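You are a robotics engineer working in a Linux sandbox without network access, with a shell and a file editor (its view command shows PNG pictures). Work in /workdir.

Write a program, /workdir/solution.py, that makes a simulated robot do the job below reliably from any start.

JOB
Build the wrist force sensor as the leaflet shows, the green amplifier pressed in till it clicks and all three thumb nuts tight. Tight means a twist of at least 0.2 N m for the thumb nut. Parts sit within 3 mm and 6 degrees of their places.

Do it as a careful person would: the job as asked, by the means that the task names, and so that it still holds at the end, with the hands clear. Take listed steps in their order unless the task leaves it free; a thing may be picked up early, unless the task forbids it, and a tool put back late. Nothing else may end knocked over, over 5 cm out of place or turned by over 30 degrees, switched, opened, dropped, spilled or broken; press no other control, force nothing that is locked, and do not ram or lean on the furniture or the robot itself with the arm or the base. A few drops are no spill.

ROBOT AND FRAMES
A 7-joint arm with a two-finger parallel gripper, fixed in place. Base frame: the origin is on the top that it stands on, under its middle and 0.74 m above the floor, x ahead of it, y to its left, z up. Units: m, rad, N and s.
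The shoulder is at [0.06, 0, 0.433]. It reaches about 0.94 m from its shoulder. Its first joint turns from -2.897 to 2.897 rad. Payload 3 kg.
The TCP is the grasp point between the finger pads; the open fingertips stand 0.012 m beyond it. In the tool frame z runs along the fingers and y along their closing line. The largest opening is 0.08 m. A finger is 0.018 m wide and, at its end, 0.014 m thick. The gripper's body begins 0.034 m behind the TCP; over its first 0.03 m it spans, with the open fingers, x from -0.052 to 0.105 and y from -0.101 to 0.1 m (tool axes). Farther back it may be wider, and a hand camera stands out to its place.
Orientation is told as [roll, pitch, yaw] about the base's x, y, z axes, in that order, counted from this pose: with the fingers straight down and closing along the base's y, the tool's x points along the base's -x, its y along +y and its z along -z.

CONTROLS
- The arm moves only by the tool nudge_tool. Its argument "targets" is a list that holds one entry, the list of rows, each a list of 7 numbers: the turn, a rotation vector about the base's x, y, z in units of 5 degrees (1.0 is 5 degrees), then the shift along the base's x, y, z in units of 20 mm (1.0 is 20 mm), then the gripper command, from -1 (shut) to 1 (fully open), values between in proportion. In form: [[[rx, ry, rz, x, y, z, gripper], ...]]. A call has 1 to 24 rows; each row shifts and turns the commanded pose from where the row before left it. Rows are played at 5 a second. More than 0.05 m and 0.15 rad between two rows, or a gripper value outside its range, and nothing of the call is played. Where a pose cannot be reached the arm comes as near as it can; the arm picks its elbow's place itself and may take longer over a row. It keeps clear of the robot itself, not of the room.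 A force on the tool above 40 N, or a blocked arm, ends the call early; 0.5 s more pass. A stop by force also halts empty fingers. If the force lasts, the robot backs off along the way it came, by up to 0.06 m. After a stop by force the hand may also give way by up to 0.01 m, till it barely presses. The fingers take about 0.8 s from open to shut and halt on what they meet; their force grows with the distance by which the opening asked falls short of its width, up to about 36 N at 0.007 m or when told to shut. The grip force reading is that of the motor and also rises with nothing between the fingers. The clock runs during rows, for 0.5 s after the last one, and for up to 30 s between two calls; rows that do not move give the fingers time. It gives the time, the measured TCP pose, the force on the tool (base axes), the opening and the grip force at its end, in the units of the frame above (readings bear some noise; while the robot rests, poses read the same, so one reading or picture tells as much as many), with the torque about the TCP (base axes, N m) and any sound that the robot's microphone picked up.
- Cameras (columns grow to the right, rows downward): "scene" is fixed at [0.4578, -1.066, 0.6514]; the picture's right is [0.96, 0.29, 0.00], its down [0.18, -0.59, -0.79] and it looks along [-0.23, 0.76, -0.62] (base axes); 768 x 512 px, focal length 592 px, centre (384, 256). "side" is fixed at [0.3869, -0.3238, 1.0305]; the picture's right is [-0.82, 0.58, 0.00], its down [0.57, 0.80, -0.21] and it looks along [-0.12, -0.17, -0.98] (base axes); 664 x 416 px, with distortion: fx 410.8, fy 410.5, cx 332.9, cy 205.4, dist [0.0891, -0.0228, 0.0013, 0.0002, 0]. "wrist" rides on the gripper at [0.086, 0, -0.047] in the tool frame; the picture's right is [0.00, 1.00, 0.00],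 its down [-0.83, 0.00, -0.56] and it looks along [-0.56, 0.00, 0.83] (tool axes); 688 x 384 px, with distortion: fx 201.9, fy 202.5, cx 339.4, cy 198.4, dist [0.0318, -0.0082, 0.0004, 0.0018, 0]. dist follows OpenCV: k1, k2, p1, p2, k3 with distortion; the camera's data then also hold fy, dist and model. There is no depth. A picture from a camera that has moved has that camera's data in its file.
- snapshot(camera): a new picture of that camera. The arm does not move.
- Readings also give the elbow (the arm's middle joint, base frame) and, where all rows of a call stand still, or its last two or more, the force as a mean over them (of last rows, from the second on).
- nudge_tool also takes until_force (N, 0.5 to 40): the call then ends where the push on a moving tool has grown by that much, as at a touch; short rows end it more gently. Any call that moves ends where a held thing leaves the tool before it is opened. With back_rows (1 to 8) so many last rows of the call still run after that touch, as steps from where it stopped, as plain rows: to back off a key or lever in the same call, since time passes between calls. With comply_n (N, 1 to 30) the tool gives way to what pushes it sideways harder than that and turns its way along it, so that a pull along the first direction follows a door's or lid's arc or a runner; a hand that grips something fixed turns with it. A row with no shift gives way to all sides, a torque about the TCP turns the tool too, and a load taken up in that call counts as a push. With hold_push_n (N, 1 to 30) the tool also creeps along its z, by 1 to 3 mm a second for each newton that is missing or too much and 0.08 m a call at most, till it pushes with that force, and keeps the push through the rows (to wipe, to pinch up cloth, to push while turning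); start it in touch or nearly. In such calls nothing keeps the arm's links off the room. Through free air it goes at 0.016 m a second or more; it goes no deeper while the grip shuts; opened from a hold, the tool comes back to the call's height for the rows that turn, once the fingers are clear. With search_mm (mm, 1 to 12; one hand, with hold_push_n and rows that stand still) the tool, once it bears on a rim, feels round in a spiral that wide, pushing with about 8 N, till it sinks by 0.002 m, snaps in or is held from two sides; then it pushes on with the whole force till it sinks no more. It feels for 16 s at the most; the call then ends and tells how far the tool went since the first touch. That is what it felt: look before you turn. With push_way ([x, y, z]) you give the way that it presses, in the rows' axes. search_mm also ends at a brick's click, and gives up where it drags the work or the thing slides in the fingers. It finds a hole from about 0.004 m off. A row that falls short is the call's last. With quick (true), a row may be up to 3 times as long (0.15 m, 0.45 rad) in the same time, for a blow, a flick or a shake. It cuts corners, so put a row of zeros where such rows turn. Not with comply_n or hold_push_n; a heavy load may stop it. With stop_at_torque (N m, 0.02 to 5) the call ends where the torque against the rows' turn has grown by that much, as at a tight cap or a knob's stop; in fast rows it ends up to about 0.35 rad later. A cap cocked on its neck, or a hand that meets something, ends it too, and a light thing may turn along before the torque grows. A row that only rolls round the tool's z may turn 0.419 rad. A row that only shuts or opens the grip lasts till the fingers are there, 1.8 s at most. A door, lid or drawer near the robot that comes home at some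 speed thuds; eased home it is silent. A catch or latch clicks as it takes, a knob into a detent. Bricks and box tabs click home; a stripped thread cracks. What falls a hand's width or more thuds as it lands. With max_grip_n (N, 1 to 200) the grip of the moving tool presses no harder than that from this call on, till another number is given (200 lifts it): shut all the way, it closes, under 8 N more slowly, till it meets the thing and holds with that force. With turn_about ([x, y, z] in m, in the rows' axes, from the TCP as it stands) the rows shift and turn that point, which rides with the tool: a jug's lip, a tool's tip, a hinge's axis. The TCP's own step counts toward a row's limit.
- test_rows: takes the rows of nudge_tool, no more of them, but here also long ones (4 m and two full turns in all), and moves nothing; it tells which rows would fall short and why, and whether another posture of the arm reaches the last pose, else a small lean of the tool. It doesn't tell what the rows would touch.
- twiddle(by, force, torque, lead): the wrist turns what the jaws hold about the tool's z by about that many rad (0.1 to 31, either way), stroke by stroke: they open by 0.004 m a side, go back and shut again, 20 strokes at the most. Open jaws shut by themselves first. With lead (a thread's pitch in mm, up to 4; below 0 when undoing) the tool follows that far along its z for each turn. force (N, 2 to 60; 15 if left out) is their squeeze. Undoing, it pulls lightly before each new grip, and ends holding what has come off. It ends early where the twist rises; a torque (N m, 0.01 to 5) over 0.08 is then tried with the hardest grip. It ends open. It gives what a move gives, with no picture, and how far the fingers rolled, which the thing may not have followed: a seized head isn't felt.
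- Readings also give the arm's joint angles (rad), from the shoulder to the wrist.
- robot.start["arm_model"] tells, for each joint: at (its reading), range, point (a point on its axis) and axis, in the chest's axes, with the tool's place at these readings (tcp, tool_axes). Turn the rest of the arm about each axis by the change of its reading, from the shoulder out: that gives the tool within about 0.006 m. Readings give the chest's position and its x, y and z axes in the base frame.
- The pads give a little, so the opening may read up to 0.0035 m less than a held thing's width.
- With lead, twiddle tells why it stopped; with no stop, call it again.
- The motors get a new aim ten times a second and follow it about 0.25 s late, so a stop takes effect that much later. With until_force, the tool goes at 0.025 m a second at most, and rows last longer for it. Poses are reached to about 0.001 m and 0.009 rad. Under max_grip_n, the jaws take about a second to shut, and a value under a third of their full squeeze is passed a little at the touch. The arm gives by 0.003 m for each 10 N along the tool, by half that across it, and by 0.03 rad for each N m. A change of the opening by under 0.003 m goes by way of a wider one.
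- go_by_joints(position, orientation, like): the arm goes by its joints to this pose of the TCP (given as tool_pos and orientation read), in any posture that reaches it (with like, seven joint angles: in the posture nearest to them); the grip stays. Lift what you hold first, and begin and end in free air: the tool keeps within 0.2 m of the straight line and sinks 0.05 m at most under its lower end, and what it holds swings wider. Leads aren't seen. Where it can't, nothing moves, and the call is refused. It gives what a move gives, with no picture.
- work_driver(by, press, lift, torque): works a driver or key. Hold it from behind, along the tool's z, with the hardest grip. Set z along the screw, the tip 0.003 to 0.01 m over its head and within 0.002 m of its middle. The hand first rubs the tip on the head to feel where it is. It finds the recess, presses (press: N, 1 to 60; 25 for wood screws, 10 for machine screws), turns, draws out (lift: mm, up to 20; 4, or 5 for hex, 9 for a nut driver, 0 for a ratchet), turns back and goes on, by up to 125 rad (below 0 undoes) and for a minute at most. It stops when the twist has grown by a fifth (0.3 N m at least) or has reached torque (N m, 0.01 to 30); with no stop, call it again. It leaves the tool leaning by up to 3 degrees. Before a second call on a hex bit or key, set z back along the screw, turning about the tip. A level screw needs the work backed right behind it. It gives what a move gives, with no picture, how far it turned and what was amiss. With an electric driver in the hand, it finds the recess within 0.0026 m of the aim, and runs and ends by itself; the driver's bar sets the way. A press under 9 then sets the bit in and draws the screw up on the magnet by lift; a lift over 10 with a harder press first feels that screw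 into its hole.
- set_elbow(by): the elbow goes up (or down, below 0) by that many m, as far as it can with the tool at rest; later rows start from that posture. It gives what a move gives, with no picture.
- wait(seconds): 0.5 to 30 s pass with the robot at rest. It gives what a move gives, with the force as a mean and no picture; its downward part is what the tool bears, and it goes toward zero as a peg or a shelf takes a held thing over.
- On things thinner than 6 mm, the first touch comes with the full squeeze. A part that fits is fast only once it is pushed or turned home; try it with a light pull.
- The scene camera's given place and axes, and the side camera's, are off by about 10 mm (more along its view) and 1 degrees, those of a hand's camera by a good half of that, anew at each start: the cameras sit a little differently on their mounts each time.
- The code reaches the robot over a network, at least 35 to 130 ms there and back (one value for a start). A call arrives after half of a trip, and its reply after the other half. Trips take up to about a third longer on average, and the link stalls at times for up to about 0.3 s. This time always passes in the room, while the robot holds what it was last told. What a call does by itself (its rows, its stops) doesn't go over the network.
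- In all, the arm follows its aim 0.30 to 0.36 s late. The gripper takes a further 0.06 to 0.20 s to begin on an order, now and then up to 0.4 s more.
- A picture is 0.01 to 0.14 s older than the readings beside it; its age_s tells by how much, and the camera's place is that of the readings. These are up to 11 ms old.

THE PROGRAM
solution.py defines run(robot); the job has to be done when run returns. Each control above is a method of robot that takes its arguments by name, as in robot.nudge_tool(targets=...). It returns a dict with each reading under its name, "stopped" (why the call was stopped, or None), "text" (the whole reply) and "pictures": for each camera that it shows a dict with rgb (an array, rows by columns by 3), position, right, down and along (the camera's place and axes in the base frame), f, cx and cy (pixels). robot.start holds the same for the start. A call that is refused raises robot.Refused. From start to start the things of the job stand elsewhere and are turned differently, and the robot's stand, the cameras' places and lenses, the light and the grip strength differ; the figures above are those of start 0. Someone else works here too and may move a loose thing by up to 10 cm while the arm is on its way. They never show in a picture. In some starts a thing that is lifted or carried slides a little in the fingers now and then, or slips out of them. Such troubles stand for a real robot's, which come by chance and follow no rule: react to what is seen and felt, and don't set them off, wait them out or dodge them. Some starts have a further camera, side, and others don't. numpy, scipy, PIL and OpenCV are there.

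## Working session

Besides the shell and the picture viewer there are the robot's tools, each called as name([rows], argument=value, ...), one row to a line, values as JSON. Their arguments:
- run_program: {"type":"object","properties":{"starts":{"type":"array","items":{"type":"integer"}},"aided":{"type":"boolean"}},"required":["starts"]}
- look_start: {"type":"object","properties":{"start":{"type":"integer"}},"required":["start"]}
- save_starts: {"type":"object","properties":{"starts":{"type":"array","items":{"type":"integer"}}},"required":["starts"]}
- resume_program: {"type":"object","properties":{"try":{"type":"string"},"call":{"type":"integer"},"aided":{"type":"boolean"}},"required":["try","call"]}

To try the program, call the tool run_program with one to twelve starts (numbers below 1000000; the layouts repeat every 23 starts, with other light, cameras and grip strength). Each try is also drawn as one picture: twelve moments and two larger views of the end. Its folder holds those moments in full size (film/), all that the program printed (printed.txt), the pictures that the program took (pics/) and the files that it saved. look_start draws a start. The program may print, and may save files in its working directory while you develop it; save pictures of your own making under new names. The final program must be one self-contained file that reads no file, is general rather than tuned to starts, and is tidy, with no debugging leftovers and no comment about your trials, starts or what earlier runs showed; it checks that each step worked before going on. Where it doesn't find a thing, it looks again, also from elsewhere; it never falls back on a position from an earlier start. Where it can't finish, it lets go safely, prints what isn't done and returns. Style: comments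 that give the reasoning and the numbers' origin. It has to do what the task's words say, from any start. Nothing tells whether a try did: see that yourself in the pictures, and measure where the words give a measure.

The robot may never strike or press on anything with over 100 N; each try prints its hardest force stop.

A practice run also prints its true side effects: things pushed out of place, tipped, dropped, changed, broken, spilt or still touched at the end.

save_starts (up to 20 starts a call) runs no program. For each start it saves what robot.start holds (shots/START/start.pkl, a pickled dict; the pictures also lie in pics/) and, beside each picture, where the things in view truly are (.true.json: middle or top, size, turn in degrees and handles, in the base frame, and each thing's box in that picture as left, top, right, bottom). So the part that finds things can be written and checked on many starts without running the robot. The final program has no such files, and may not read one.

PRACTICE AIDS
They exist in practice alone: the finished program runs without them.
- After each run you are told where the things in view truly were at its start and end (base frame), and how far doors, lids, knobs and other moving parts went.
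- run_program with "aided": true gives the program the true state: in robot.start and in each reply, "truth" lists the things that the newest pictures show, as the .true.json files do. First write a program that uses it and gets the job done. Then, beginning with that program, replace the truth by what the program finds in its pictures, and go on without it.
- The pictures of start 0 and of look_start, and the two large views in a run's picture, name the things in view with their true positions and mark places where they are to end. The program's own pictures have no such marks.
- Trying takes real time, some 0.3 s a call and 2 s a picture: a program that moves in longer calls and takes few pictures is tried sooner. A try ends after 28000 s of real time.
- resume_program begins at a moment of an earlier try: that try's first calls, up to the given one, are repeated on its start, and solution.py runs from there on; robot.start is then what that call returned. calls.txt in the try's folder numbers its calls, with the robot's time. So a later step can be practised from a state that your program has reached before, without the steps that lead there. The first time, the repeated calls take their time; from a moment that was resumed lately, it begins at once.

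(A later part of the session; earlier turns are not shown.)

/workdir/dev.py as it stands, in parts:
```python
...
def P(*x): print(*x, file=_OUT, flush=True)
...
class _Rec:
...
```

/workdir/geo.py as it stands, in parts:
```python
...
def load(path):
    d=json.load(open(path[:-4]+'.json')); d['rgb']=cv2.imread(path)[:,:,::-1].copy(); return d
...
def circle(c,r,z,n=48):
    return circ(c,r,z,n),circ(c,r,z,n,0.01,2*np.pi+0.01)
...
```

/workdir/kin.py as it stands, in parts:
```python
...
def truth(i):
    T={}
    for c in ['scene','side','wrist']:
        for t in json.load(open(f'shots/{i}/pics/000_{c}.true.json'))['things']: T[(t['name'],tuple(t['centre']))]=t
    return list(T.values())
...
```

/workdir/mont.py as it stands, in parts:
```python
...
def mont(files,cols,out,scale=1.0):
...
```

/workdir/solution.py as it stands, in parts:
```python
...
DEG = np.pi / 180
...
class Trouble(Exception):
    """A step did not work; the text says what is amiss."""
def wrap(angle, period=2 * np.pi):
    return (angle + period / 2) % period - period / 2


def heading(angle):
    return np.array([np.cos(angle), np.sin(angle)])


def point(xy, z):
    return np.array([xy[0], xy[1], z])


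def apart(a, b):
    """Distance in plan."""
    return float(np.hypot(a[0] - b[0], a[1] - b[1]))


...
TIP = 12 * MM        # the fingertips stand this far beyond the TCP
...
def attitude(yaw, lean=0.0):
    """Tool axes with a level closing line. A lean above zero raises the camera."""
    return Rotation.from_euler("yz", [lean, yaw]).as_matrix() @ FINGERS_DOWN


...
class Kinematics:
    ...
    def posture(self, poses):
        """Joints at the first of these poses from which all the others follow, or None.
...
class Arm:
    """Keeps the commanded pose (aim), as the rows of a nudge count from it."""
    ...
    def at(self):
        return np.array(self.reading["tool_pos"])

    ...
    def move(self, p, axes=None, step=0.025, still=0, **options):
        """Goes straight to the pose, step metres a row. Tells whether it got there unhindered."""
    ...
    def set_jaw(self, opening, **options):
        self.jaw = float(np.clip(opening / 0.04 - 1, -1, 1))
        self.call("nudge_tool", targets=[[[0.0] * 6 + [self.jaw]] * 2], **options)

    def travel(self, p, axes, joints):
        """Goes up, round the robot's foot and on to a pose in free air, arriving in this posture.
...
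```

```bash
cd /workdir; ls; cat src/10_head.py src/20_arm.py dev.py
```

```text
base.py
dev.py
geo.py
kin.py
mont.py
pics
runs
shots
show.py
solution.py
src
start0
t1.py
t2.py
t3.py
t4.py
t5.py
t6.py
t7.py
v
x.pkl
"""Builds the wrist force sensor in the leaflet's order."""
from dataclasses import dataclass

import cv2
import numpy as np
from scipy.optimize import least_squares
from scipy.spatial.transform import Rotation

MM = 0.001
DEG = np.pi / 180
UP = np.array([0.0, 0.0, 1.0])


class Trouble(Exception):
    """A step did not work; the text says what is amiss."""


def wrap(angle, period=2 * np.pi):
    return (angle + period / 2) % period - period / 2


def heading(angle):
    return np.array([np.cos(angle), np.sin(angle)])


def point(xy, z):
    return np.array([xy[0], xy[1], z])


def apart(a, b):
    """Distance in plan."""
    return float(np.hypot(a[0] - b[0], a[1] - b[1]))


# ---------------------------------------------------------------- the arm

FINGERS_DOWN = np.diag([-1.0, 1.0, -1.0])   # the tool's axes at orientation zero
SHOULDER = np.array([0.06, 0.0])
TIP = 12 * MM        # the fingertips stand this far beyond the TCP
TRAVEL_Z = 0.135     # TCP height at which a held part clears the studs and the robot's stand
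GATE = 0.31          # from this radius on, the hand can spin without meeting the robot's foot


def attitude(yaw, lean=0.0):
    """Tool axes with a level closing line. A lean above zero raises the camera."""
    return Rotation.from_euler("yz", [lean, yaw]).as_matrix() @ FINGERS_DOWN


def yaw_and_lean(axes):
    yaw = np.arctan2(-axes[0, 1], axes[1, 1])
    return yaw, np.arctan2(-axes[:2, 2] @ heading(yaw), -axes[2, 2])


def polar(p):
    return apart(p, SHOULDER), np.arctan2(p[1] - SHOULDER[1], p[0] - SHOULDER[0])


def gate(p):
    """The nearest place over p, or outward of it, from which the arm may travel."""
    radius, bearing = polar(p)
    return point(SHOULDER + max(radius, GATE) * heading(bearing), max(p[2], TRAVEL_Z))


class Kinematics:
    """The arm's model, used to choose postures that stay off the joints' ends."""

    def __init__(self, start):
        model = start["arm_model"]
        chest = np.array(start["chest position"])
        self.home = np.array(model["at"])
        self.low, self.high = np.array(model["range"]).T
        self.points = np.array(model["point"]) + chest
        self.axes = np.array(model["axis"]) / np.linalg.norm(model["axis"], axis=1)[:, None]
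        self.tcp = np.array(model["tcp"]) + chest
        self.tool = np.array(model["tool_axes"]).T

    def forward(self, joints):
        """TCP, tool axes and Jacobian."""
        turns = Rotation.from_rotvec(self.axes * (joints - self.home)[:, None]).as_matrix()
        rot, shift = np.eye(3), np.zeros(3)
        axes, points = [], []
        for turn, axis, p in zip(turns, self.axes, self.points):
            axes.append(rot @ axis)
            points.append(rot @ p + shift)
            shift = shift + rot @ (p - turn @ p)
            rot = rot @ turn
        tcp = rot @ self.tcp + shift
        return tcp, rot @ self.tool, np.r_[np.cross(axes, tcp - points).T, np.transpose(axes)]

    def solve(self, p, axes, seed):
        """Joints near seed for this pose, or None. The fifth joint keeps closest to its seed."""
        weight = np.array([1, 1, 1, 0.2, 0.2, 0.2])
        pull = np.diag([1, 0.2, 2, 0.2, 6, 0.2, 0.2]) * 2e-6
        joints = np.clip(seed, self.low, self.high)
        for _ in range(40):
            at, now, jacobian = self.forward(joints)
            error = weight * np.r_[p - at, Rotation.from_matrix(axes @ now.T).as_rotvec()]
            jacobian = jacobian * weight[:, None]
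            step = np.linalg.solve(jacobian.T @ jacobian + pull + 0.02 * (error @ error) * np.eye(7),
                                   jacobian.T @ error + pull @ (seed - joints))
            joints = np.clip(joints + step / max(1, np.abs(step).max() / 0.3), self.low, self.high)
            if np.abs(step).max() < 1e-3:
                break
        return joints if np.linalg.norm(error) < 2 * MM else None

    def margin(self, joints):
        return min((joints - self.low).min(), (self.high - joints).min())

    def posture(self, poses):
        """Joints at the first of these poses from which all the others follow, or None.

        The plain posture has the elbow up and the wrist on the shoulder's side of the hand. It
        cannot come nearer than about 0.25 m; there the forearm is rolled to put the wrist outside.
        """
        p, axes = poses[0]
        bearing = polar(p)[1]
        for roll in (0.0, 2.3, -2.3):
            middle = (self.low[6] + self.high[6]) / 2
            last = middle + wrap(bearing - yaw_and_lean(axes)[0] - roll - middle)
            chain = [np.array([bearing, 0.4, 0.0, 2.5, roll, 0.2, last])]
            for pose in poses:
                joints = self.solve(*pose, chain[-1])
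                if joints is None or self.margin(joints) < 0.08 or abs(joints[4] - roll) > 0.9:
                    break
                chain.append(joints)
            else:
                return chain[1]
        return None


class Arm:
    """Keeps the commanded pose (aim), as the rows of a nudge count from it."""

    def __init__(self, robot):
        self.robot = robot
        self.kinematics = Kinematics(robot.start)
        self.reading = robot.start
        self.aim, self.aim_axes = self.at, self.axes
        self.jaw = 1.0
        self.heard = ""

    @property
    def at(self):
        return np.array(self.reading["tool_pos"])

    @property
    def axes(self):
        return Rotation.from_euler("xyz", self.reading["orientation"]).as_matrix() @ FINGERS_DOWN

    @property
    def joints(self):
        return np.array(self.reading["joint angles"])

    @property
    def width(self):
        return self.reading["gripper_width"]

    def call(self, control, **arguments):
        self.reading = getattr(self.robot, control)(**arguments)
        self.heard += "".join(line for line in self.reading["text"].splitlines() if "heard" in line)
        return self.reading

    def rows(self, p, axes, step):
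        shift = p - self.aim
        turn = Rotation.from_matrix(axes @ self.aim_axes.T).as_rotvec()
        count = int(max(1, np.ceil(np.linalg.norm(shift) / step), np.ceil(np.linalg.norm(turn) / 0.12)))
        return [[*(turn / count / (5 * DEG)).tolist(), *(shift / count / 0.02).tolist(), self.jaw]] * count

    def move(self, p, axes=None, step=0.025, still=0, **options):
        """Goes straight to the pose, step metres a row. Tells whether it got there unhindered."""
        axes = self.aim_axes if axes is None else axes
        start, p = self.aim, np.array(p, float)
        rows = self.rows(p, axes, step) + [[0.0] * 6 + [self.jaw]] * still
        for first in range(0, len(rows), 24):
            reply = self.call("nudge_tool", targets=[rows[first:first + 24]], **options)
            if reply["stopped"] or "out of reach" in reply["text"]:
                if "on the row's line" in reply["text"] and np.allclose(axes, self.aim_axes):
                    way = (p - start) / max(np.linalg.norm(p - start), 1e-9)
                    self.aim = start + way * ((self.at - start) @ way)
                else:
                    self.aim, self.aim_axes = self.at, self.axes
                return False
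        self.aim, self.aim_axes = p, axes
        return True

    def shift(self, by, **options):
        return self.move(self.aim + by, **options)

    def set_jaw(self, opening, **options):
        self.jaw = float(np.clip(opening / 0.04 - 1, -1, 1))
        self.call("nudge_tool", targets=[[[0.0] * 6 + [self.jaw]] * 2], **options)

    def travel(self, p, axes, joints):
        """Goes up, round the robot's foot and on to a pose in free air, arriving in this posture.

        The way is cut into short legs, since a long move by the joints strays from the line.
        """
        start, goal = gate(self.aim), gate(p)
        start[2] = goal[2] = max(start[2], goal[2])
        first = self.kinematics.solve(start, self.aim_axes, self.joints)
        last = self.kinematics.solve(goal, axes, joints)
        if first is None or last is None:
            return False
        if not (self.move(point(self.aim, start[2])) and self.move(start)):
            return False
        first = self.joints
        (r0, b0), (r1, b1) = polar(start), polar(goal)
        lean0, lean1 = yaw_and_lean(self.aim_axes)[1], yaw_and_lean(axes)[1]
        legs = int(np.ceil(max(0.1, abs(r1 - r0) / 0.15, abs(last[4] - first[4]) / 0.9)))
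        for share in np.arange(1, legs + 1) / legs:
            seed = first + share * (last - first)
            via = point(SHOULDER + (r0 + share * (r1 - r0)) * heading(b0 + share * (b1 - b0)), goal[2])
            yaw = yaw_and_lean(axes if share == 1 else self.kinematics.forward(seed)[1])[0]
            lean = lean0 + share * (lean1 - lean0)
            like = self.kinematics.solve(via, attitude(yaw, lean), seed)
            try:
                reply = self.call("go_by_joints", position=via.tolist(), orientation=[0.0, float(lean), float(yaw)],
                                  like=(seed if like is None else like).tolist())
            except self.robot.Refused:
                return False
            self.aim, self.aim_axes = via, attitude(yaw, lean)
            if reply["stopped"]:
                self.aim, self.aim_axes = self.at, self.axes
                return False
        return self.move(point(p, goal[2]), axes) and self.move(p)


# ---- DEV
import pickle as _pk, time as _time
_OUT = open('out.txt', 'w')
def P(*x): print(*x, file=_OUT, flush=True)
_STD = ('time','tool_pos','orientation','ft_force','torque','gripper_width','finger_force','joint angles','elbow','chest position','chest axes',"joints allow a turn about the tool's z of",'stops so far','mean force')
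class _Rec:
    def __init__(s, robot): s._r = robot; s.start = robot.start; s.Refused = robot.Refused; s.log = []; s.f = open('calls.pkl', 'wb'); _pk.dump(robot.start, s.f); s.n = 0
    def __getattr__(s, name):
        fn = getattr(s._r, name)
        def call(**kw):
            s.n += 1
            try: r = fn(**kw)
            except s.Refused as e:
                P(' #%d' % s.n, name, 'REFUSED', e); _pk.dump((name, kw, e.args), s.f); raise
            _pk.dump((name, kw, r), s.f); s.f.flush()
            if 'tool_pos' in r:
                ex = [l for l in r['text'].split('\n') if l.split(':')[0] not in _STD and 'changed by as much' not in l]
                P(' #%d' % s.n, name[:5], r['time'], np.round(np.array(r['tool_pos']) * 1000, 1).tolist(), np.round(np.degrees(r['orientation']), 1).tolist(), 'F', r.get('mean force', r['ft_force']), 'w', round(r['gripper_width'] * 1000, 1), 'q', np.round(r['joint angles'], 1).tolist(), 'STOP' if r['stopped'] else '', *ex)
            elif name != 'snapshot': P(' #%d' % s.n, name, r['text'])
            else: P(' #%d' % s.n, 'snap', kw['camera'])
            return r
        return call
```

```bash
cd /workdir; cat geo.py; cat t4.py; cat mont.py t7.py; cat solution.py | tail -60
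```

```text
import json, glob, pickle
import numpy as np, cv2
from scipy.spatial.transform import Rotation as Rot
from scipy.optimize import least_squares
from scipy.ndimage import map_coordinates
def load(path):
    d=json.load(open(path[:-4]+'.json')); d['rgb']=cv2.imread(path)[:,:,::-1].copy(); return d
class V:
    def __init__(s,d):
        s.d=d; s.p0=np.array(d['position'],float); R=np.array([d['right'],d['down'],d['along']],float).T
        u,_,vt=np.linalg.svd(R); s.R0=u@vt
        s.f=np.array([d['f'],d.get('fy',d['f'])]); s.c=np.array([d['cx'],d['cy']]); s.k=np.array(d.get('dist',[0]*5),float)
        s.img=d['rgb']; s.F=cv2.GaussianBlur(np.sqrt(d['rgb'].astype(np.float32)*255),(0,0),0.6)
    def proj(s,P,h=np.zeros(6)):
        R=s.R0@Rot.from_rotvec(h[3:6]).as_matrix(); p=s.p0+s.R0@h[:3]
        q=(P-p)@R; x=q[:,0]/q[:,2]; y=q[:,1]/q[:,2]; r2=x*x+y*y
        k1,k2,p1,p2,k3=s.k
        if len(h)>6: k1=k1+h[9]; k2=k2+h[10]
        g=1+k1*r2+k2*r2*r2
        u=np.c_[x*g+2*p1*x*y+p2*(r2+2*x*x), y*g+p1*(r2+2*y*y)+2*p2*x*y]
        if len(h)>6: return u*s.f*(1+h[6])+s.c+h[7:9]*200
        return u*s.f+s.c
def circ(c,r,z,n=64,a0=0,a1=2*np.pi):
    a=np.linspace(a0,a1,n,endpoint=False); return np.c_[c[0]+r*np.cos(a),c[1]+r*np.sin(a),np.full(n,z)]
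def ortho(v,c,z,half,res,h=np.zeros(6)):
    g=np.arange(-half,half,res); X,Y=np.meshgrid(g,-g)
    u=v.proj(np.c_[X.ravel()+c[0],Y.ravel()+c[1],np.full(X.size,z)],h).reshape(*X.shape,2).astype(np.float32)
    return cv2.remap(v.img,u[...,0],u[...,1],cv2.INTER_CUBIC)
def meas(v,P,Q,h,w,pol,thr=4):
    """P points, Q = P moved along tangent; pol: +1 brighter to the right/outside, -1 darker, 0 any, 2 ridge"""
    u=v.proj(P,h); t=v.proj(Q,h)-u; t/=np.linalg.norm(t,axis=1)[:,None]+1e-12; n=np.c_[-t[:,1],t[:,0]]
    s=np.arange(-w-1,w+1.01,0.25)
    S=u[:,None]+s[None,:,None]*n[:,None]
    prof=np.stack([sum(map_coordinates(v.F[...,c],[S[...,1]+k*t[:,1:2],S[...,0]+k*t[:,0:1]],order=1,mode='nearest') for k in (-1,0,1))/3 for c in range(3)],-1)
    if pol==2:
        g=prof.mean(-1); sc=2*g[:,4:-4]-g[:,:-8]-g[:,8:]; sc=sc+0.5*(g[:,4:-4]-g.min(1)[:,None]); ss=s[4:-4]
    else:
        d=prof[:,4:]-prof[:,:-4]; ss=s[2:-2]
        sc=np.linalg.norm(d,axis=-1)/1.73 if pol==0 else pol*d.mean(-1)
    i=np.clip(sc.argmax(1),1,sc.shape[1]-2); a=np.arange(len(i))
    y0,y1,y2=sc[a,i-1],sc[a,i],sc[a,i+1]
    off=ss[i]+0.25*np.clip(0.5*(y0-y2)/np.minimum(y0-2*y1+y2,-1e-6),-1,1)
    H,W=v.F.shape[:2]
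    ok=(y1>thr)&(y1>=y0)&(y1>=y2)&(u[:,0]>3)&(u[:,0]<W-3)&(u[:,1]>3)&(u[:,1]<H-3)
    return u+off[:,None]*n,n,ok
def circle(c,r,z,n=48):
    return circ(c,r,z,n),circ(c,r,z,n,0.01,2*np.pi+0.01)
def square(c,a,z,yaw,n=8,frac=0.75):
    P=[];Q=[]
    for k in range(4):
        b=yaw+k*np.pi/2; e=np.array([np.cos(b),np.sin(b)]); t=np.array([-e[1],e[0]])
        for s in np.linspace(-frac,frac,n):
            p=np.array(c[:2])+e*a+t*a*s; P.append([*p,z]); Q.append([*(p+t*1e-4),z])
    return np.array(P),np.array(Q)
def fit(vs,model,x0,free,ws,verbose=True):
    x=dict(x0)
    hk=['h%d'%i for i in range(11) if 'h%d'%i in x]
    for w in ws:
        h=np.array([x[k] for k in hk])
        M=[[meas(v,P,Q,h,w,pol) for nm,(P,Q),pol in model(x,v)] for v in vs]
        def res(z,split=False):
            y=dict(x); y.update(zip(free,z)); h=np.array([y[k] for k in hk]); out=[]
            for v,m in zip(vs,M):
                fs=model(y,v); U=v.proj(np.concatenate([f[1][0] for f in fs]),h); i=0
                for (nm,(P,Q),pol),(u,n,ok) in zip(fs,m):
                    out.append((nm,(((U[i:i+len(P)]-u)*n).sum(1))[ok])); i+=len(P)
            return out if split else np.concatenate([o[1] for o in out])
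        r=least_squares(res,[x[k] for k in free],loss='cauchy',f_scale=max(0.25,w/6),x_scale=1e-3,max_nfev=12)
        x.update(zip(free,r.x))
    if verbose:
        o=res(r.x,True)
        print({nm:(sum(len(b) for a,b in o if a==nm),round(float(np.median(np.abs(np.concatenate([b for a,b in o if a==nm])))),2)) for nm in dict(o)})
        print({k:round(float(x[k])*1000,2) for k in free})
    return x
def draw(v,feats,h,c,half=80,s=4):
    u0=v.proj(np.array([c]),h)[0]
    Mx=np.array([[s,0,(half-u0[0])*s],[0,s,(half-u0[1])*s]],float)
    im=cv2.warpAffine(v.img[:,:,::-1].copy(),Mx,(2*half*s,2*half*s),flags=cv2.INTER_CUBIC)
    for nm,(P,Q),pol in feats:
        for u in v.proj(P,h): cv2.circle(im,tuple(int(round(a)) for a in Mx@[*u,1]),1,(0,0,255),-1)
    return im
from geo import *
from mont import mont
def plan(v,c,z,half,res):
    g=np.arange(-half,half+1e-9,res); X,Y=np.meshgrid(g,g)
    P=np.c_[X.ravel()+c[0],Y.ravel()+c[1],np.full(X.size,z)]
    q=(P-v.p0)@v.R0; ok=(q[:,2]>0.02)&(np.hypot(q[:,0],q[:,1])<2.0*q[:,2])
    u=v.proj(P); H,W=v.img.shape[:2]
    ok&=(u[:,0]>1)&(u[:,0]<W-2)&(u[:,1]>1)&(u[:,1]<H-2)
    u=u.reshape(*X.shape,2).astype(np.float32)
    return cv2.remap(v.img.astype(np.float32),u[...,0],u[...,1],cv2.INTER_LINEAR),ok.reshape(X.shape),P.reshape(*X.shape,3)
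def sector(img,res,r0,r1,a0=0,a1=7):
    n=int(r1/res)+1; g=np.arange(-n,n+1)*res; X,Y=np.meshgrid(g,g); r=np.hypot(X,Y); a=np.arctan2(Y,X)%(2*np.pi)
    k=((r>=r0)&(r<=r1)&(a>=a0)&(a<a1)).astype(np.float32); return cv2.filter2D(img,-1,k/k.sum())
def flange(v):
    res=0.004
    im,ok,P=plan(v,(0.06,0),0.02,0.9,res)
    L=np.log(im.mean(2)+8)
    steps=[]
    for k in range(8):
        a=(k*np.pi/4,(k+1)*np.pi/4)
        steps.append(sector(L,res,0.078,0.10,*a)-sector(L,res,0.02,0.05,*a))
    s=np.sort(steps,0)[1]
    s=np.minimum(s,0.5)+np.clip(sector(L,res,0.009,0.016)-sector(L,res,0.02,0.028),-1,0.5)
    s[sector(ok.astype(np.float32),res,0,0.09)<0.98]=-9
    i=np.unravel_index(s.argmax(),s.shape); s2=s.copy(); s2[np.linalg.norm(P-P[i],axis=2)<0.08]=-9
    return P[i][:2],s[i],s2.max()
for i in range(23):
    o=[]
    for c in ('scene','side','wrist'):
        p,s,s2=flange(V(load(f'shots/{i}/pics/000_{c}.png'))); o.append('%s %.2f/%.2f'%(np.round(p,3),s,s2))
    print(i,*o,sep=' | ')
import cv2,numpy as np,sys
def mont(files,cols,out,scale=1.0):
    ims=[cv2.imread(f) if isinstance(f,str) else f for f in files]
    ims=[cv2.resize(i,None,fx=scale,fy=scale,interpolation=cv2.INTER_AREA if scale<1 else cv2.INTER_CUBIC) for i in ims]
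    h=max(i.shape[0] for i in ims);w=max(i.shape[1] for i in ims)
    rows=(len(ims)+cols-1)//cols
    M=np.zeros((rows*h,cols*w,3),np.uint8)
    for k,i in enumerate(ims):
        M[k//cols*h:k//cols*h+i.shape[0],k%cols*w:k%cols*w+i.shape[1]]=i
    cv2.imwrite(out,M)
from geo import *
def calls(run):
    f=open(f'runs/{run}/calls.pkl','rb'); out=[pickle.load(f)]
    while True:
        try: out.append(pickle.load(f))
        except EOFError: return out
                self.aim, self.aim_axes = self.at, self.axes
                return False
        return self.move(point(p, goal[2]), axes) and self.move(p)


# ---- DEV
import pickle as _pk, time as _time
_OUT = open('out.txt', 'w')
def P(*x): print(*x, file=_OUT, flush=True)
_STD = ('time','tool_pos','orientation','ft_force','torque','gripper_width','finger_force','joint angles','elbow','chest position','chest axes',"joints allow a turn about the tool's z of",'stops so far','mean force')
class _Rec:
    def __init__(s, robot): s._r = robot; s.start = robot.start; s.Refused = robot.Refused; s.log = []; s.f = open('calls.pkl', 'wb'); _pk.dump(robot.start, s.f); s.n = 0
    def __getattr__(s, name):
        fn = getattr(s._r, name)
        def call(**kw):
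            s.n += 1
            try: r = fn(**kw)
            except s.Refused as e:
                P(' #%d' % s.n, name, 'REFUSED', e); _pk.dump((name, kw, e.args), s.f); raise
            _pk.dump((name, kw, r), s.f); s.f.flush()
            if 'tool_pos' in r:
                ex = [l for l in r['text'].split('\n') if l.split(':')[0] not in _STD and 'changed by as much' not in l]
                P(' #%d' % s.n, name[:5], r['time'], np.round(np.array(r['tool_pos']) * 1000, 1).tolist(), np.round(np.degrees(r['orientation']), 1).tolist(), 'F', r.get('mean force', r['ft_force']), 'w', round(r['gripper_width'] * 1000, 1), 'q', np.round(r['joint angles'], 1).tolist(), 'STOP' if r['stopped'] else '', *ex)
            elif name != 'snapshot': P(' #%d' % s.n, name, r['text'])
            else: P(' #%d' % s.n, 'snap', kw['camera'])
            return r
        return call
import re
def run(robot):
    raw=robot; robot=_Rec(robot); a=Arm(robot); K=a.kinematics
    def to(p,R,*more):
        p=np.array(p); q=K.posture([(p,R),*more]); P('posture',None if q is None else np.round(q,2))
        if q is not None: P('travel',a.travel(p,R,q))
        return q is not None
    def test(p,R):
        t=raw.test_rows(targets=[a.rows(np.array(p),R,1)])['text']
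        if 'every' in t: return 'ok'
        m=re.search(r'short by ([\d.]+) m and ([\d.]+)',t)
        return ('B' if 'body' in t else 'J')+m.group(1)+'/'+m.group(2)
    def edge(p0,p1,R):
        p0=np.array(p0);p1=np.array(p1); lo,hi=0,1
        if test(p0,R)!='ok': return 'start '+test(p0,R)
        for _ in range(6):
            m=(lo+hi)/2
            if test(p0+m*(p1-p0),R)=='ok': lo=m
            else: hi=m
        return np.round((p0+lo*(p1-p0))*1000,1).tolist(),test(p0+hi*(p1-p0),R)
    a.set_jaw(0.03)
    R=attitude(0); to([0.03,0.36,0.135],R); a.move([0.03,0.36,0.06])
    P('RES end to stand',edge([0.03,0.35,0.04],[0.03,0.286,0.04],R))
    P('RES end over stand',edge([0.03,0.28,0.11],[0.03,0.28,0.046],R))
    for lean in (-20,-28):
        R=attitude(-90*DEG,lean*DEG); to([0.004,0.31,0.135],R,([0.004,0.25,0.02],R)); a.move([0.004,0.30,0.05])
        P('RES lean',lean,edge([0.004,0.28,0.018],[0.004,0.216,0.018],R))
    for lean in (30,40,45,50,55,60):
        R=attitude(90*DEG,lean*DEG)
        if to([0.004,0.32,0.135],R,([0.004,0.224,0.02],R)):
            a.move([0.004,0.31,0.06])
            for z in (0.018,0.024): P('RES lean',lean,edge([0.004,0.30,z],[0.004,0.204,z],R))
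            if lean==45: robot.snapshot(camera='wrist'); robot.snapshot(camera='side')
```

View /workdir/start0/pics/000_scene.png

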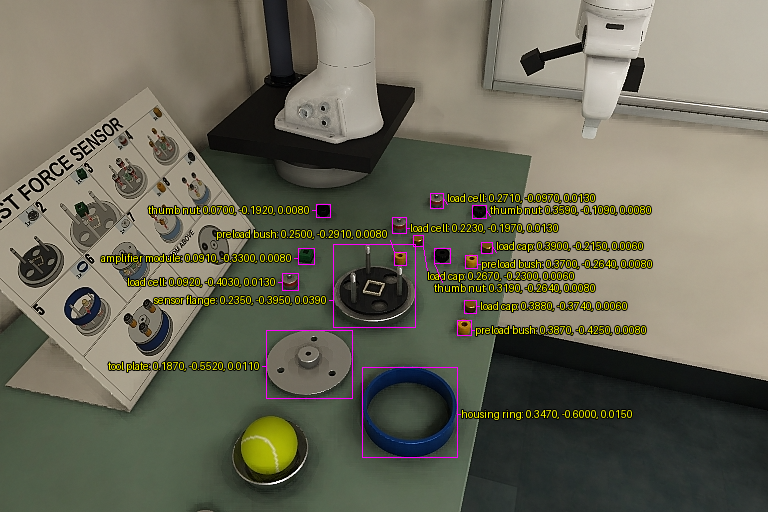

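```bash
cd /workdir; cat kin.py | sed -n 1,200p | grep -n "def truth" -A14; python -c "
import json
d=json.load(open('shots/0/pics/000_scene.true.json'));print(json.dumps(d)[:900])"; cat > t8.py <<'E'
from kin import truth
import numpy as np
for i in range(23):
    T=truth(i)
    print(i, type(T), len(T))
    break
print(T)
E
python t8.py
```

```text
17:def truth(i):
18-    T={}
19-    for c in ['scene','side','wrist']:
20-        for t in json.load(open(f'shots/{i}/pics/000_{c}.true.json'))['things']: T[(t['name'],tuple(t['centre']))]=t
21-    return list(T.values())
22-if __name__=='__main__':
23-    R0=np.diag([-1.,1,-1])
24-    for r in (0.3,0.26,0.24,0.22,0.2,0.18,0.16):
25-        for z in (0.016,0.06,0.13,0.3):
26-            o=[]
27-            for q0 in ([0,0.6,0,2.8,0,-0.3,0],[0.3,0.7,-0.3,2.7,2.5,0.3,-2.5]):
28-                q,e=ik(np.array([0.06+r,0,z]),R0,np.array(q0)); o.append('%s %.3f'%(np.round(q,2).tolist(),e))
29-            print(r,z,*o)
30-    for i in range(23):
31-        o=[]
{"time_s": 0.0, "things": [{"name": "load cell", "centre": [0.271, -0.097, 0.013], "size": [0.025, 0.025, 0.025], "yaw": 140.0, "tilt": 0, "foot_top_z": [0.0, 0.025], "box": [430, 193, 443, 208]}, {"name": "load cap", "centre": [0.388, -0.374, 0.006], "size": [0.018, 0.018, 0.012], "yaw": -122.0, "tilt": 0, "foot_top_z": [0.0, 0.012], "box": [464, 300, 476, 313]}, {"name": "preload bush", "centre": [0.37, -0.264, 0.008], "size": [0.02, 0.02, 0.015], "yaw": 47.0, "tilt": 0, "foot_top_z": [0.0, 0.015], "box": [465, 255, 477, 268]}, {"name": "load cell", "centre": [0.223, -0.197, 0.013], "size": [0.025, 0.025, 0.025], "yaw": 167.0, "tilt": 0, "foot_top_z": [0.0, 0.025], "box": [392, 217, 406, 233]}, {"name": "load cap", "centre": [0.267, -0.23, 0.006], "size": [0.018, 0.018,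 0.012], "yaw": 11.0, "tilt": 0, "foot_top_z": [0.0, 0.012], "box": [413, 235, 423, 246]}, {"name": "preload bush", "c
0 <class 'list'> 16
[{'name': 'load cell', 'centre': [0.271, -0.097, 0.013], 'size': [0.025, 0.025, 0.025], 'yaw': 140.0, 'tilt': 0, 'foot_top_z': [0.0, 0.025]}, {'name': 'load cap', 'centre': [0.388, -0.374, 0.006], 'size': [0.018, 0.018, 0.012], 'yaw': -122.0, 'tilt': 0, 'foot_top_z': [0.0, 0.012], 'box': [206, 9, 227, 30]}, {'name': 'preload bush', 'centre': [0.37, -0.264, 0.008], 'size': [0.02, 0.02, 0.015], 'yaw': 47.0, 'tilt': 0, 'foot_top_z': [0.0, 0.015], 'box': [297, -6, 315, 12]}, {'name': 'load cell', 'centre': [0.223, -0.197, 0.013], 'size': [0.025, 0.025, 0.025], 'yaw': 167.0, 'tilt': 0, 'foot_top_z': [0.0, 0.025]}, {'name': 'load cap', 'centre': [0.267, -0.23, 0.006], 'size': [0.018, 0.018, 0.012], 'yaw': 11.0, 'tilt': 0, 'foot_top_z': [0.0, 0.012]}, {'name': 'preload bush', 'centre': [0.387, -0.425, 0.008], 'size': [0.02, 0.02, 0.015], 'yaw': 64.0, 'tilt': 0, 'foot_top_z': [0.0, 0.015], 'box': [160, 6, 186, 30]}, {'name': 'load cell', 'centre': [0.092, -0.403, 0.013], 'size': [0.025, 0.025, 0.025], 'yaw': -10.0, 'tilt': 0, 'foot_top_z': [0.0, 0.025]}, {'name': 'load cap', 'centre': [0.39, -0.215, 0.006], 'size': [0.018, 0.018, 0.012], 'yaw': -107.0, 'tilt': 0, 'foot_top_z': [0.0, 0.012], 'box': [340, 10, 355, 31]}, {'name': 'preload bush', 'centre': [0.25, -0.291, 0.008], 'size': [0.02, 0.02, 0.015], 'yaw': 110.0, 'tilt': 0, 'foot_top_z': [0.0, 0.015]}, {'name': 'housing ring', 'centre': [0.347, -0.6, 0.015], 'size': [0.122, 0.12, 0.03], 'yaw': 95.0, 'tilt': 0, 'foot_top_z': [0.0, 0.03], 'box': [-17, -5, 74, 46]}, {'name': 'tool plate', 'centre': [0.187, -0.552, 0.011], 'size': [0.122, 0.12, 0.021], 'yaw': -168.0, 'tilt': 0, 'foot_top_z':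 [0.0, 0.021]}, {'name': 'amplifier module', 'centre': [0.091, -0.33, 0.008], 'size': [0.022, 0.022, 0.016], 'yaw': -86.0, 'tilt': 0, 'foot_top_z': [0.0, 0.016]}, {'name': 'thumb nut', 'centre': [0.07, -0.192, 0.008], 'size': [0.026, 0.026, 0.016], 'yaw': -95.0, 'tilt': 0, 'foot_top_z': [0.0, 0.016]}, {'name': 'thumb nut', 'centre': [0.359, -0.109, 0.008], 'size': [0.026, 0.026, 0.016], 'yaw': -55.0, 'tilt': 0, 'foot_top_z': [0.0, 0.016], 'box': [432, -7, 450, -1]}, {'name': 'thumb nut', 'centre': [0.319, -0.264, 0.008], 'size': [0.026, 0.026, 0.016], 'yaw': 125.0, 'tilt': 0, 'foot_top_z': [0.0, 0.016]}, {'name': 'sensor flange', 'centre': [0.235, -0.395, 0.039], 'size': [0.132, 0.132, 0.078], 'yaw': 90.0, 'tilt': 0, 'foot_top_z': [0.0, 0.078]}]
```

```bash
cd /workdir; cat > t8.py <<'E'
from kin import truth
import numpy as np, cv2
from mont import mont
col={'load cell':(0,0,255),'load cap':(0,200,220),'preload bush':(0,128,255),'thumb nut':(0,0,0),'amplifier module':(0,160,0),'housing ring':(255,0,0),'tool plate':(150,150,150),'sensor flange':(80,80,80)}
ims=[]
for i in range(23):
    T=truth(i)
    im=np.full((380,320,3),255,np.uint8)
    f=lambda p:(int((p[0]+0.45)*250),int((0.76-p[1])*250))
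    cv2.rectangle(im,f((-0.2,0.2)),f((0.147,-0.135)),(200,200,200),-1)
    cv2.circle(im,f((0.06,0)),int(0.25*250),(200,150,200),1)
    for t in T:
        cv2.circle(im,f(t['centre']),max(2,int(t['size'][0]/2*250)),col.get(t['name'],(255,0,255)),-1 if t['size'][0]<0.05 else 2)
    cv2.putText(im,str(i),(5,20),0,0.7,(0,0,0),2)
    cv2.rectangle(im,(0,0),(319,379),(0,0,0),1)
    ims.append(im)
    r=[np.hypot(t['centre'][0]-0.06,t['centre'][1]) for t in T]
    print(i,len(T),round(min(r),3),round(max(r),3),end=' | ')
mont(ims,6,'v/lay.png',0.85)
E
python t8.py
```

```text
0 16 0.192 0.665 | 1 16 0.22 0.645 | 2 16 0.24 0.619 | 3 16 0.202 0.67 | 4 16 0.239 0.65 | 5 16 0.232 0.607 | 6 16 0.226 0.612 | 7 16 0.218 0.63 | 8 16 0.254 0.64 | 9 16 0.247 0.704 | 10 16 0.19 0.638 | 11 16 0.197 0.639 | 12 16 0.206 0.617 | 13 15 0.248 0.609 | 14 15 0.167 0.67 | 15 16 0.235 0.647 | 16 16 0.205 0.617 | 17 16 0.237 0.649 | 18 16 0.246 0.596 | 19 16 0.198 0.621 | 20 16 0.255 0.681 | 21 16 0.209 0.75 | 22 16 0.226 0.623 | 
```

View /workdir/v/lay.png

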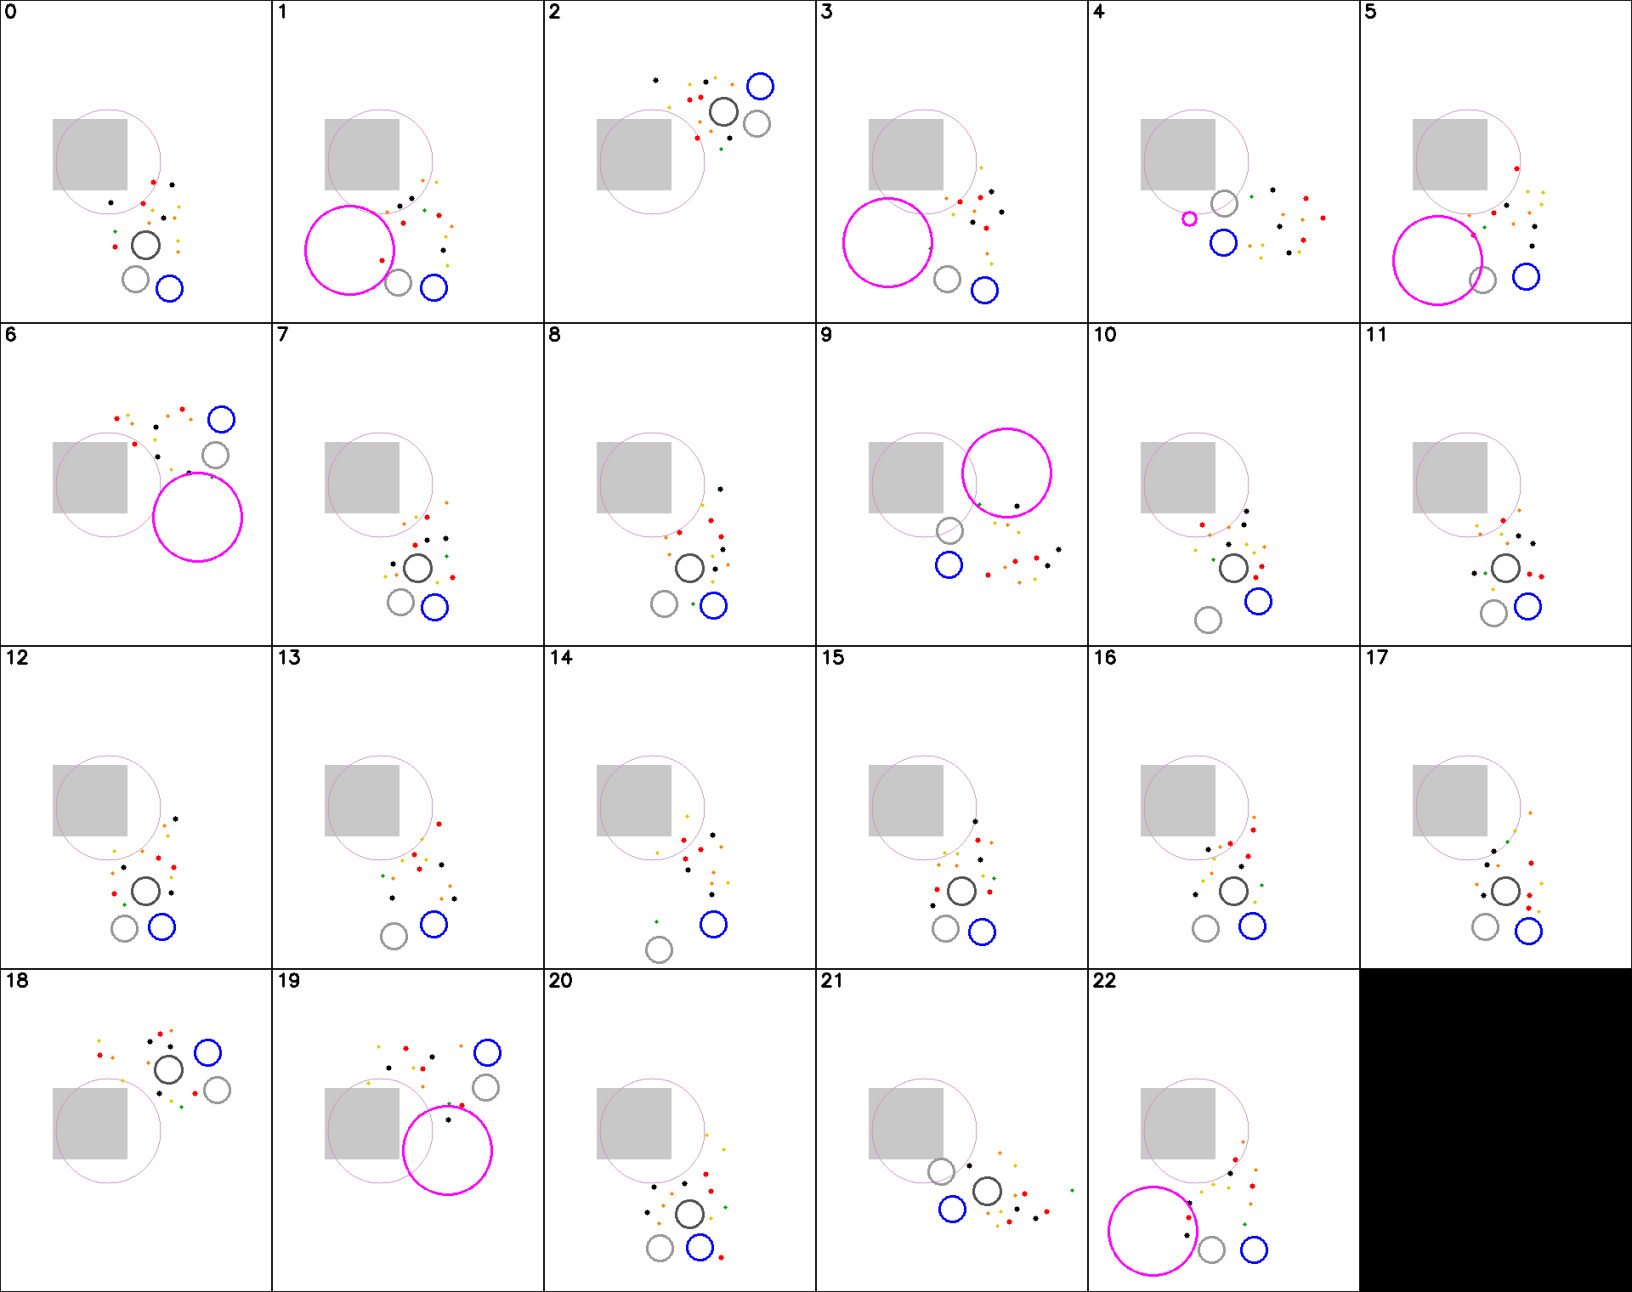

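```bash
cd /workdir; cat > probe_lib.py <<'E'

FL=np.array([0.235,-0.395]); FY=0.0
class Pr:
    def __init__(s,robot):
        s.r=_Rec(robot); s.a=Arm(s.r); s.K=s.a.kinematics
        s.a.jaw=float(np.clip(s.a.width/0.04-1,-1,1)) if robot.start['finger_force']<15 else -1.0
    def truth(s,cam='scene'):
        return s.r.snapshot(camera=cam)['truth']
    def loose(s,name):
        T=s.truth()
        if isinstance(T,dict): T=T['things']
        return [t for t in T if t['name']==name and apart(t['centre'],FL)>0.07]
    def to(s,p,yaws,*more):
        for yaw in yaws:
            R=attitude(yaw); q=s.K.posture([(np.array(p),R)]+[(np.array(m),R) for m in more])
            if q is not None and abs(q[4])<1:
                assert s.a.travel(np.array(p),R,q); return yaw
        raise Trouble('no posture')
    def exact(s,p,tol=0.0003):
        a=s.a; p=np.array(p); a.move(p,still=1)
        for _ in range(4):
            e=p-a.at
            if np.hypot(*e[:2])<tol and abs(e[2])<0.0007: break
            a.move(a.aim+0.7*e,still=1)
    def pick(s,name,tipz,opening,yaw=None,off=(0,0)):
        t=min(s.loose(name),key=lambda t:apart(t['centre'],FL)); c=np.array(t['centre'][:2])
        y0=np.arctan2(*(FL-c)[::-1])
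        ys=[y0,y0+0.4,y0-0.4,y0+np.pi] if yaw is None else yaw(t)
        s.a.set_jaw(opening)
        y=s.to(point(c,0.135),ys,point(c,0.02))
        t=min(s.loose(name),key=lambda t:apart(t['centre'],c)); c=np.array(t['centre'][:2])
        c=c+off[0]*heading(y)+off[1]*heading(y+np.pi/2)
        s.a.move(point(c,0.135)); s.a.move(point(c,0.06)); s.exact(point(c,tipz+TIP)); z=s.a.at[2]
        s.a.set_jaw(0); P('RES grip',name,t['centre'],t['yaw'],'yaw',np.degrees(y),'z',z,'w',s.a.width)
        s.a.move(point(c,0.06),step=0.01); s.a.move(point(c,0.135)); s.r.snapshot(camera='wrist')
        return t,y
    def state(s,name):
        T=s.truth('wrist')
        if isinstance(T,dict): T=T['things']
        for t in T:
            if t['name']==name and apart(t['centre'],FL)<0.07: P('RES state',name,t['centre'],t['yaw'],t['tilt'],t['foot_top_z'])
    def down(s,z,force=4,step=0.002):
        ok=s.a.move(point(s.a.aim,z),step=step,until_force=force); P('RES down',ok,np.round(s.a.at*1000,1),s.a.reading['ft_force']); return ok
    def let(s,opening):
        s.a.set_jaw(opening); s.a.move(point(s.a.aim,0.135))
E
cat > run_probe.py <<'E'
def run(robot):
    p=Pr(robot); a=p.a
    a.move(point(a.aim,0.25))
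    t,y=p.pick('amplifier module',0.008,0.045,lambda t:sorted([t['yaw']*DEG+k*np.pi/2 for k in range(4)],key=lambda y:abs(wrap(y-np.pi/2))))
    p.to(point(FL,0.135),[0,np.pi]); p.exact(point(FL,0.055)); p.down(0.038,6,0.001); p.let(0.03); p.state('amplifier module')
    for k in range(3):
        b=FY+(60+120*k)*DEG; c=FL+0.038*heading(b)
        p.pick('load cell',0.0175,0.03)
        p.to(point(c,0.135),[b,b+np.pi]); p.exact(point(c,0.058)); p.r.snapshot(camera='wrist'); p.down(0.042); p.r.snapshot(camera='wrist'); p.let(0.018); p.state('load cell')
    for k in range(3):
        b=FY+(60+120*k)*DEG; c=FL+0.038*heading(b)
        p.pick('load cap',0.003,0.04)
        p.to(point(c,0.135),[b,b+np.pi]); p.exact(point(c,0.062)); p.r.snapshot(camera='wrist'); p.down(0.044); p.r.snapshot(camera='wrist'); p.let(0.026); p.state('load cap')
E
cat src/*.py dev.py probe_lib.py run_probe.py > solution.py
```

```text
(no output)
```

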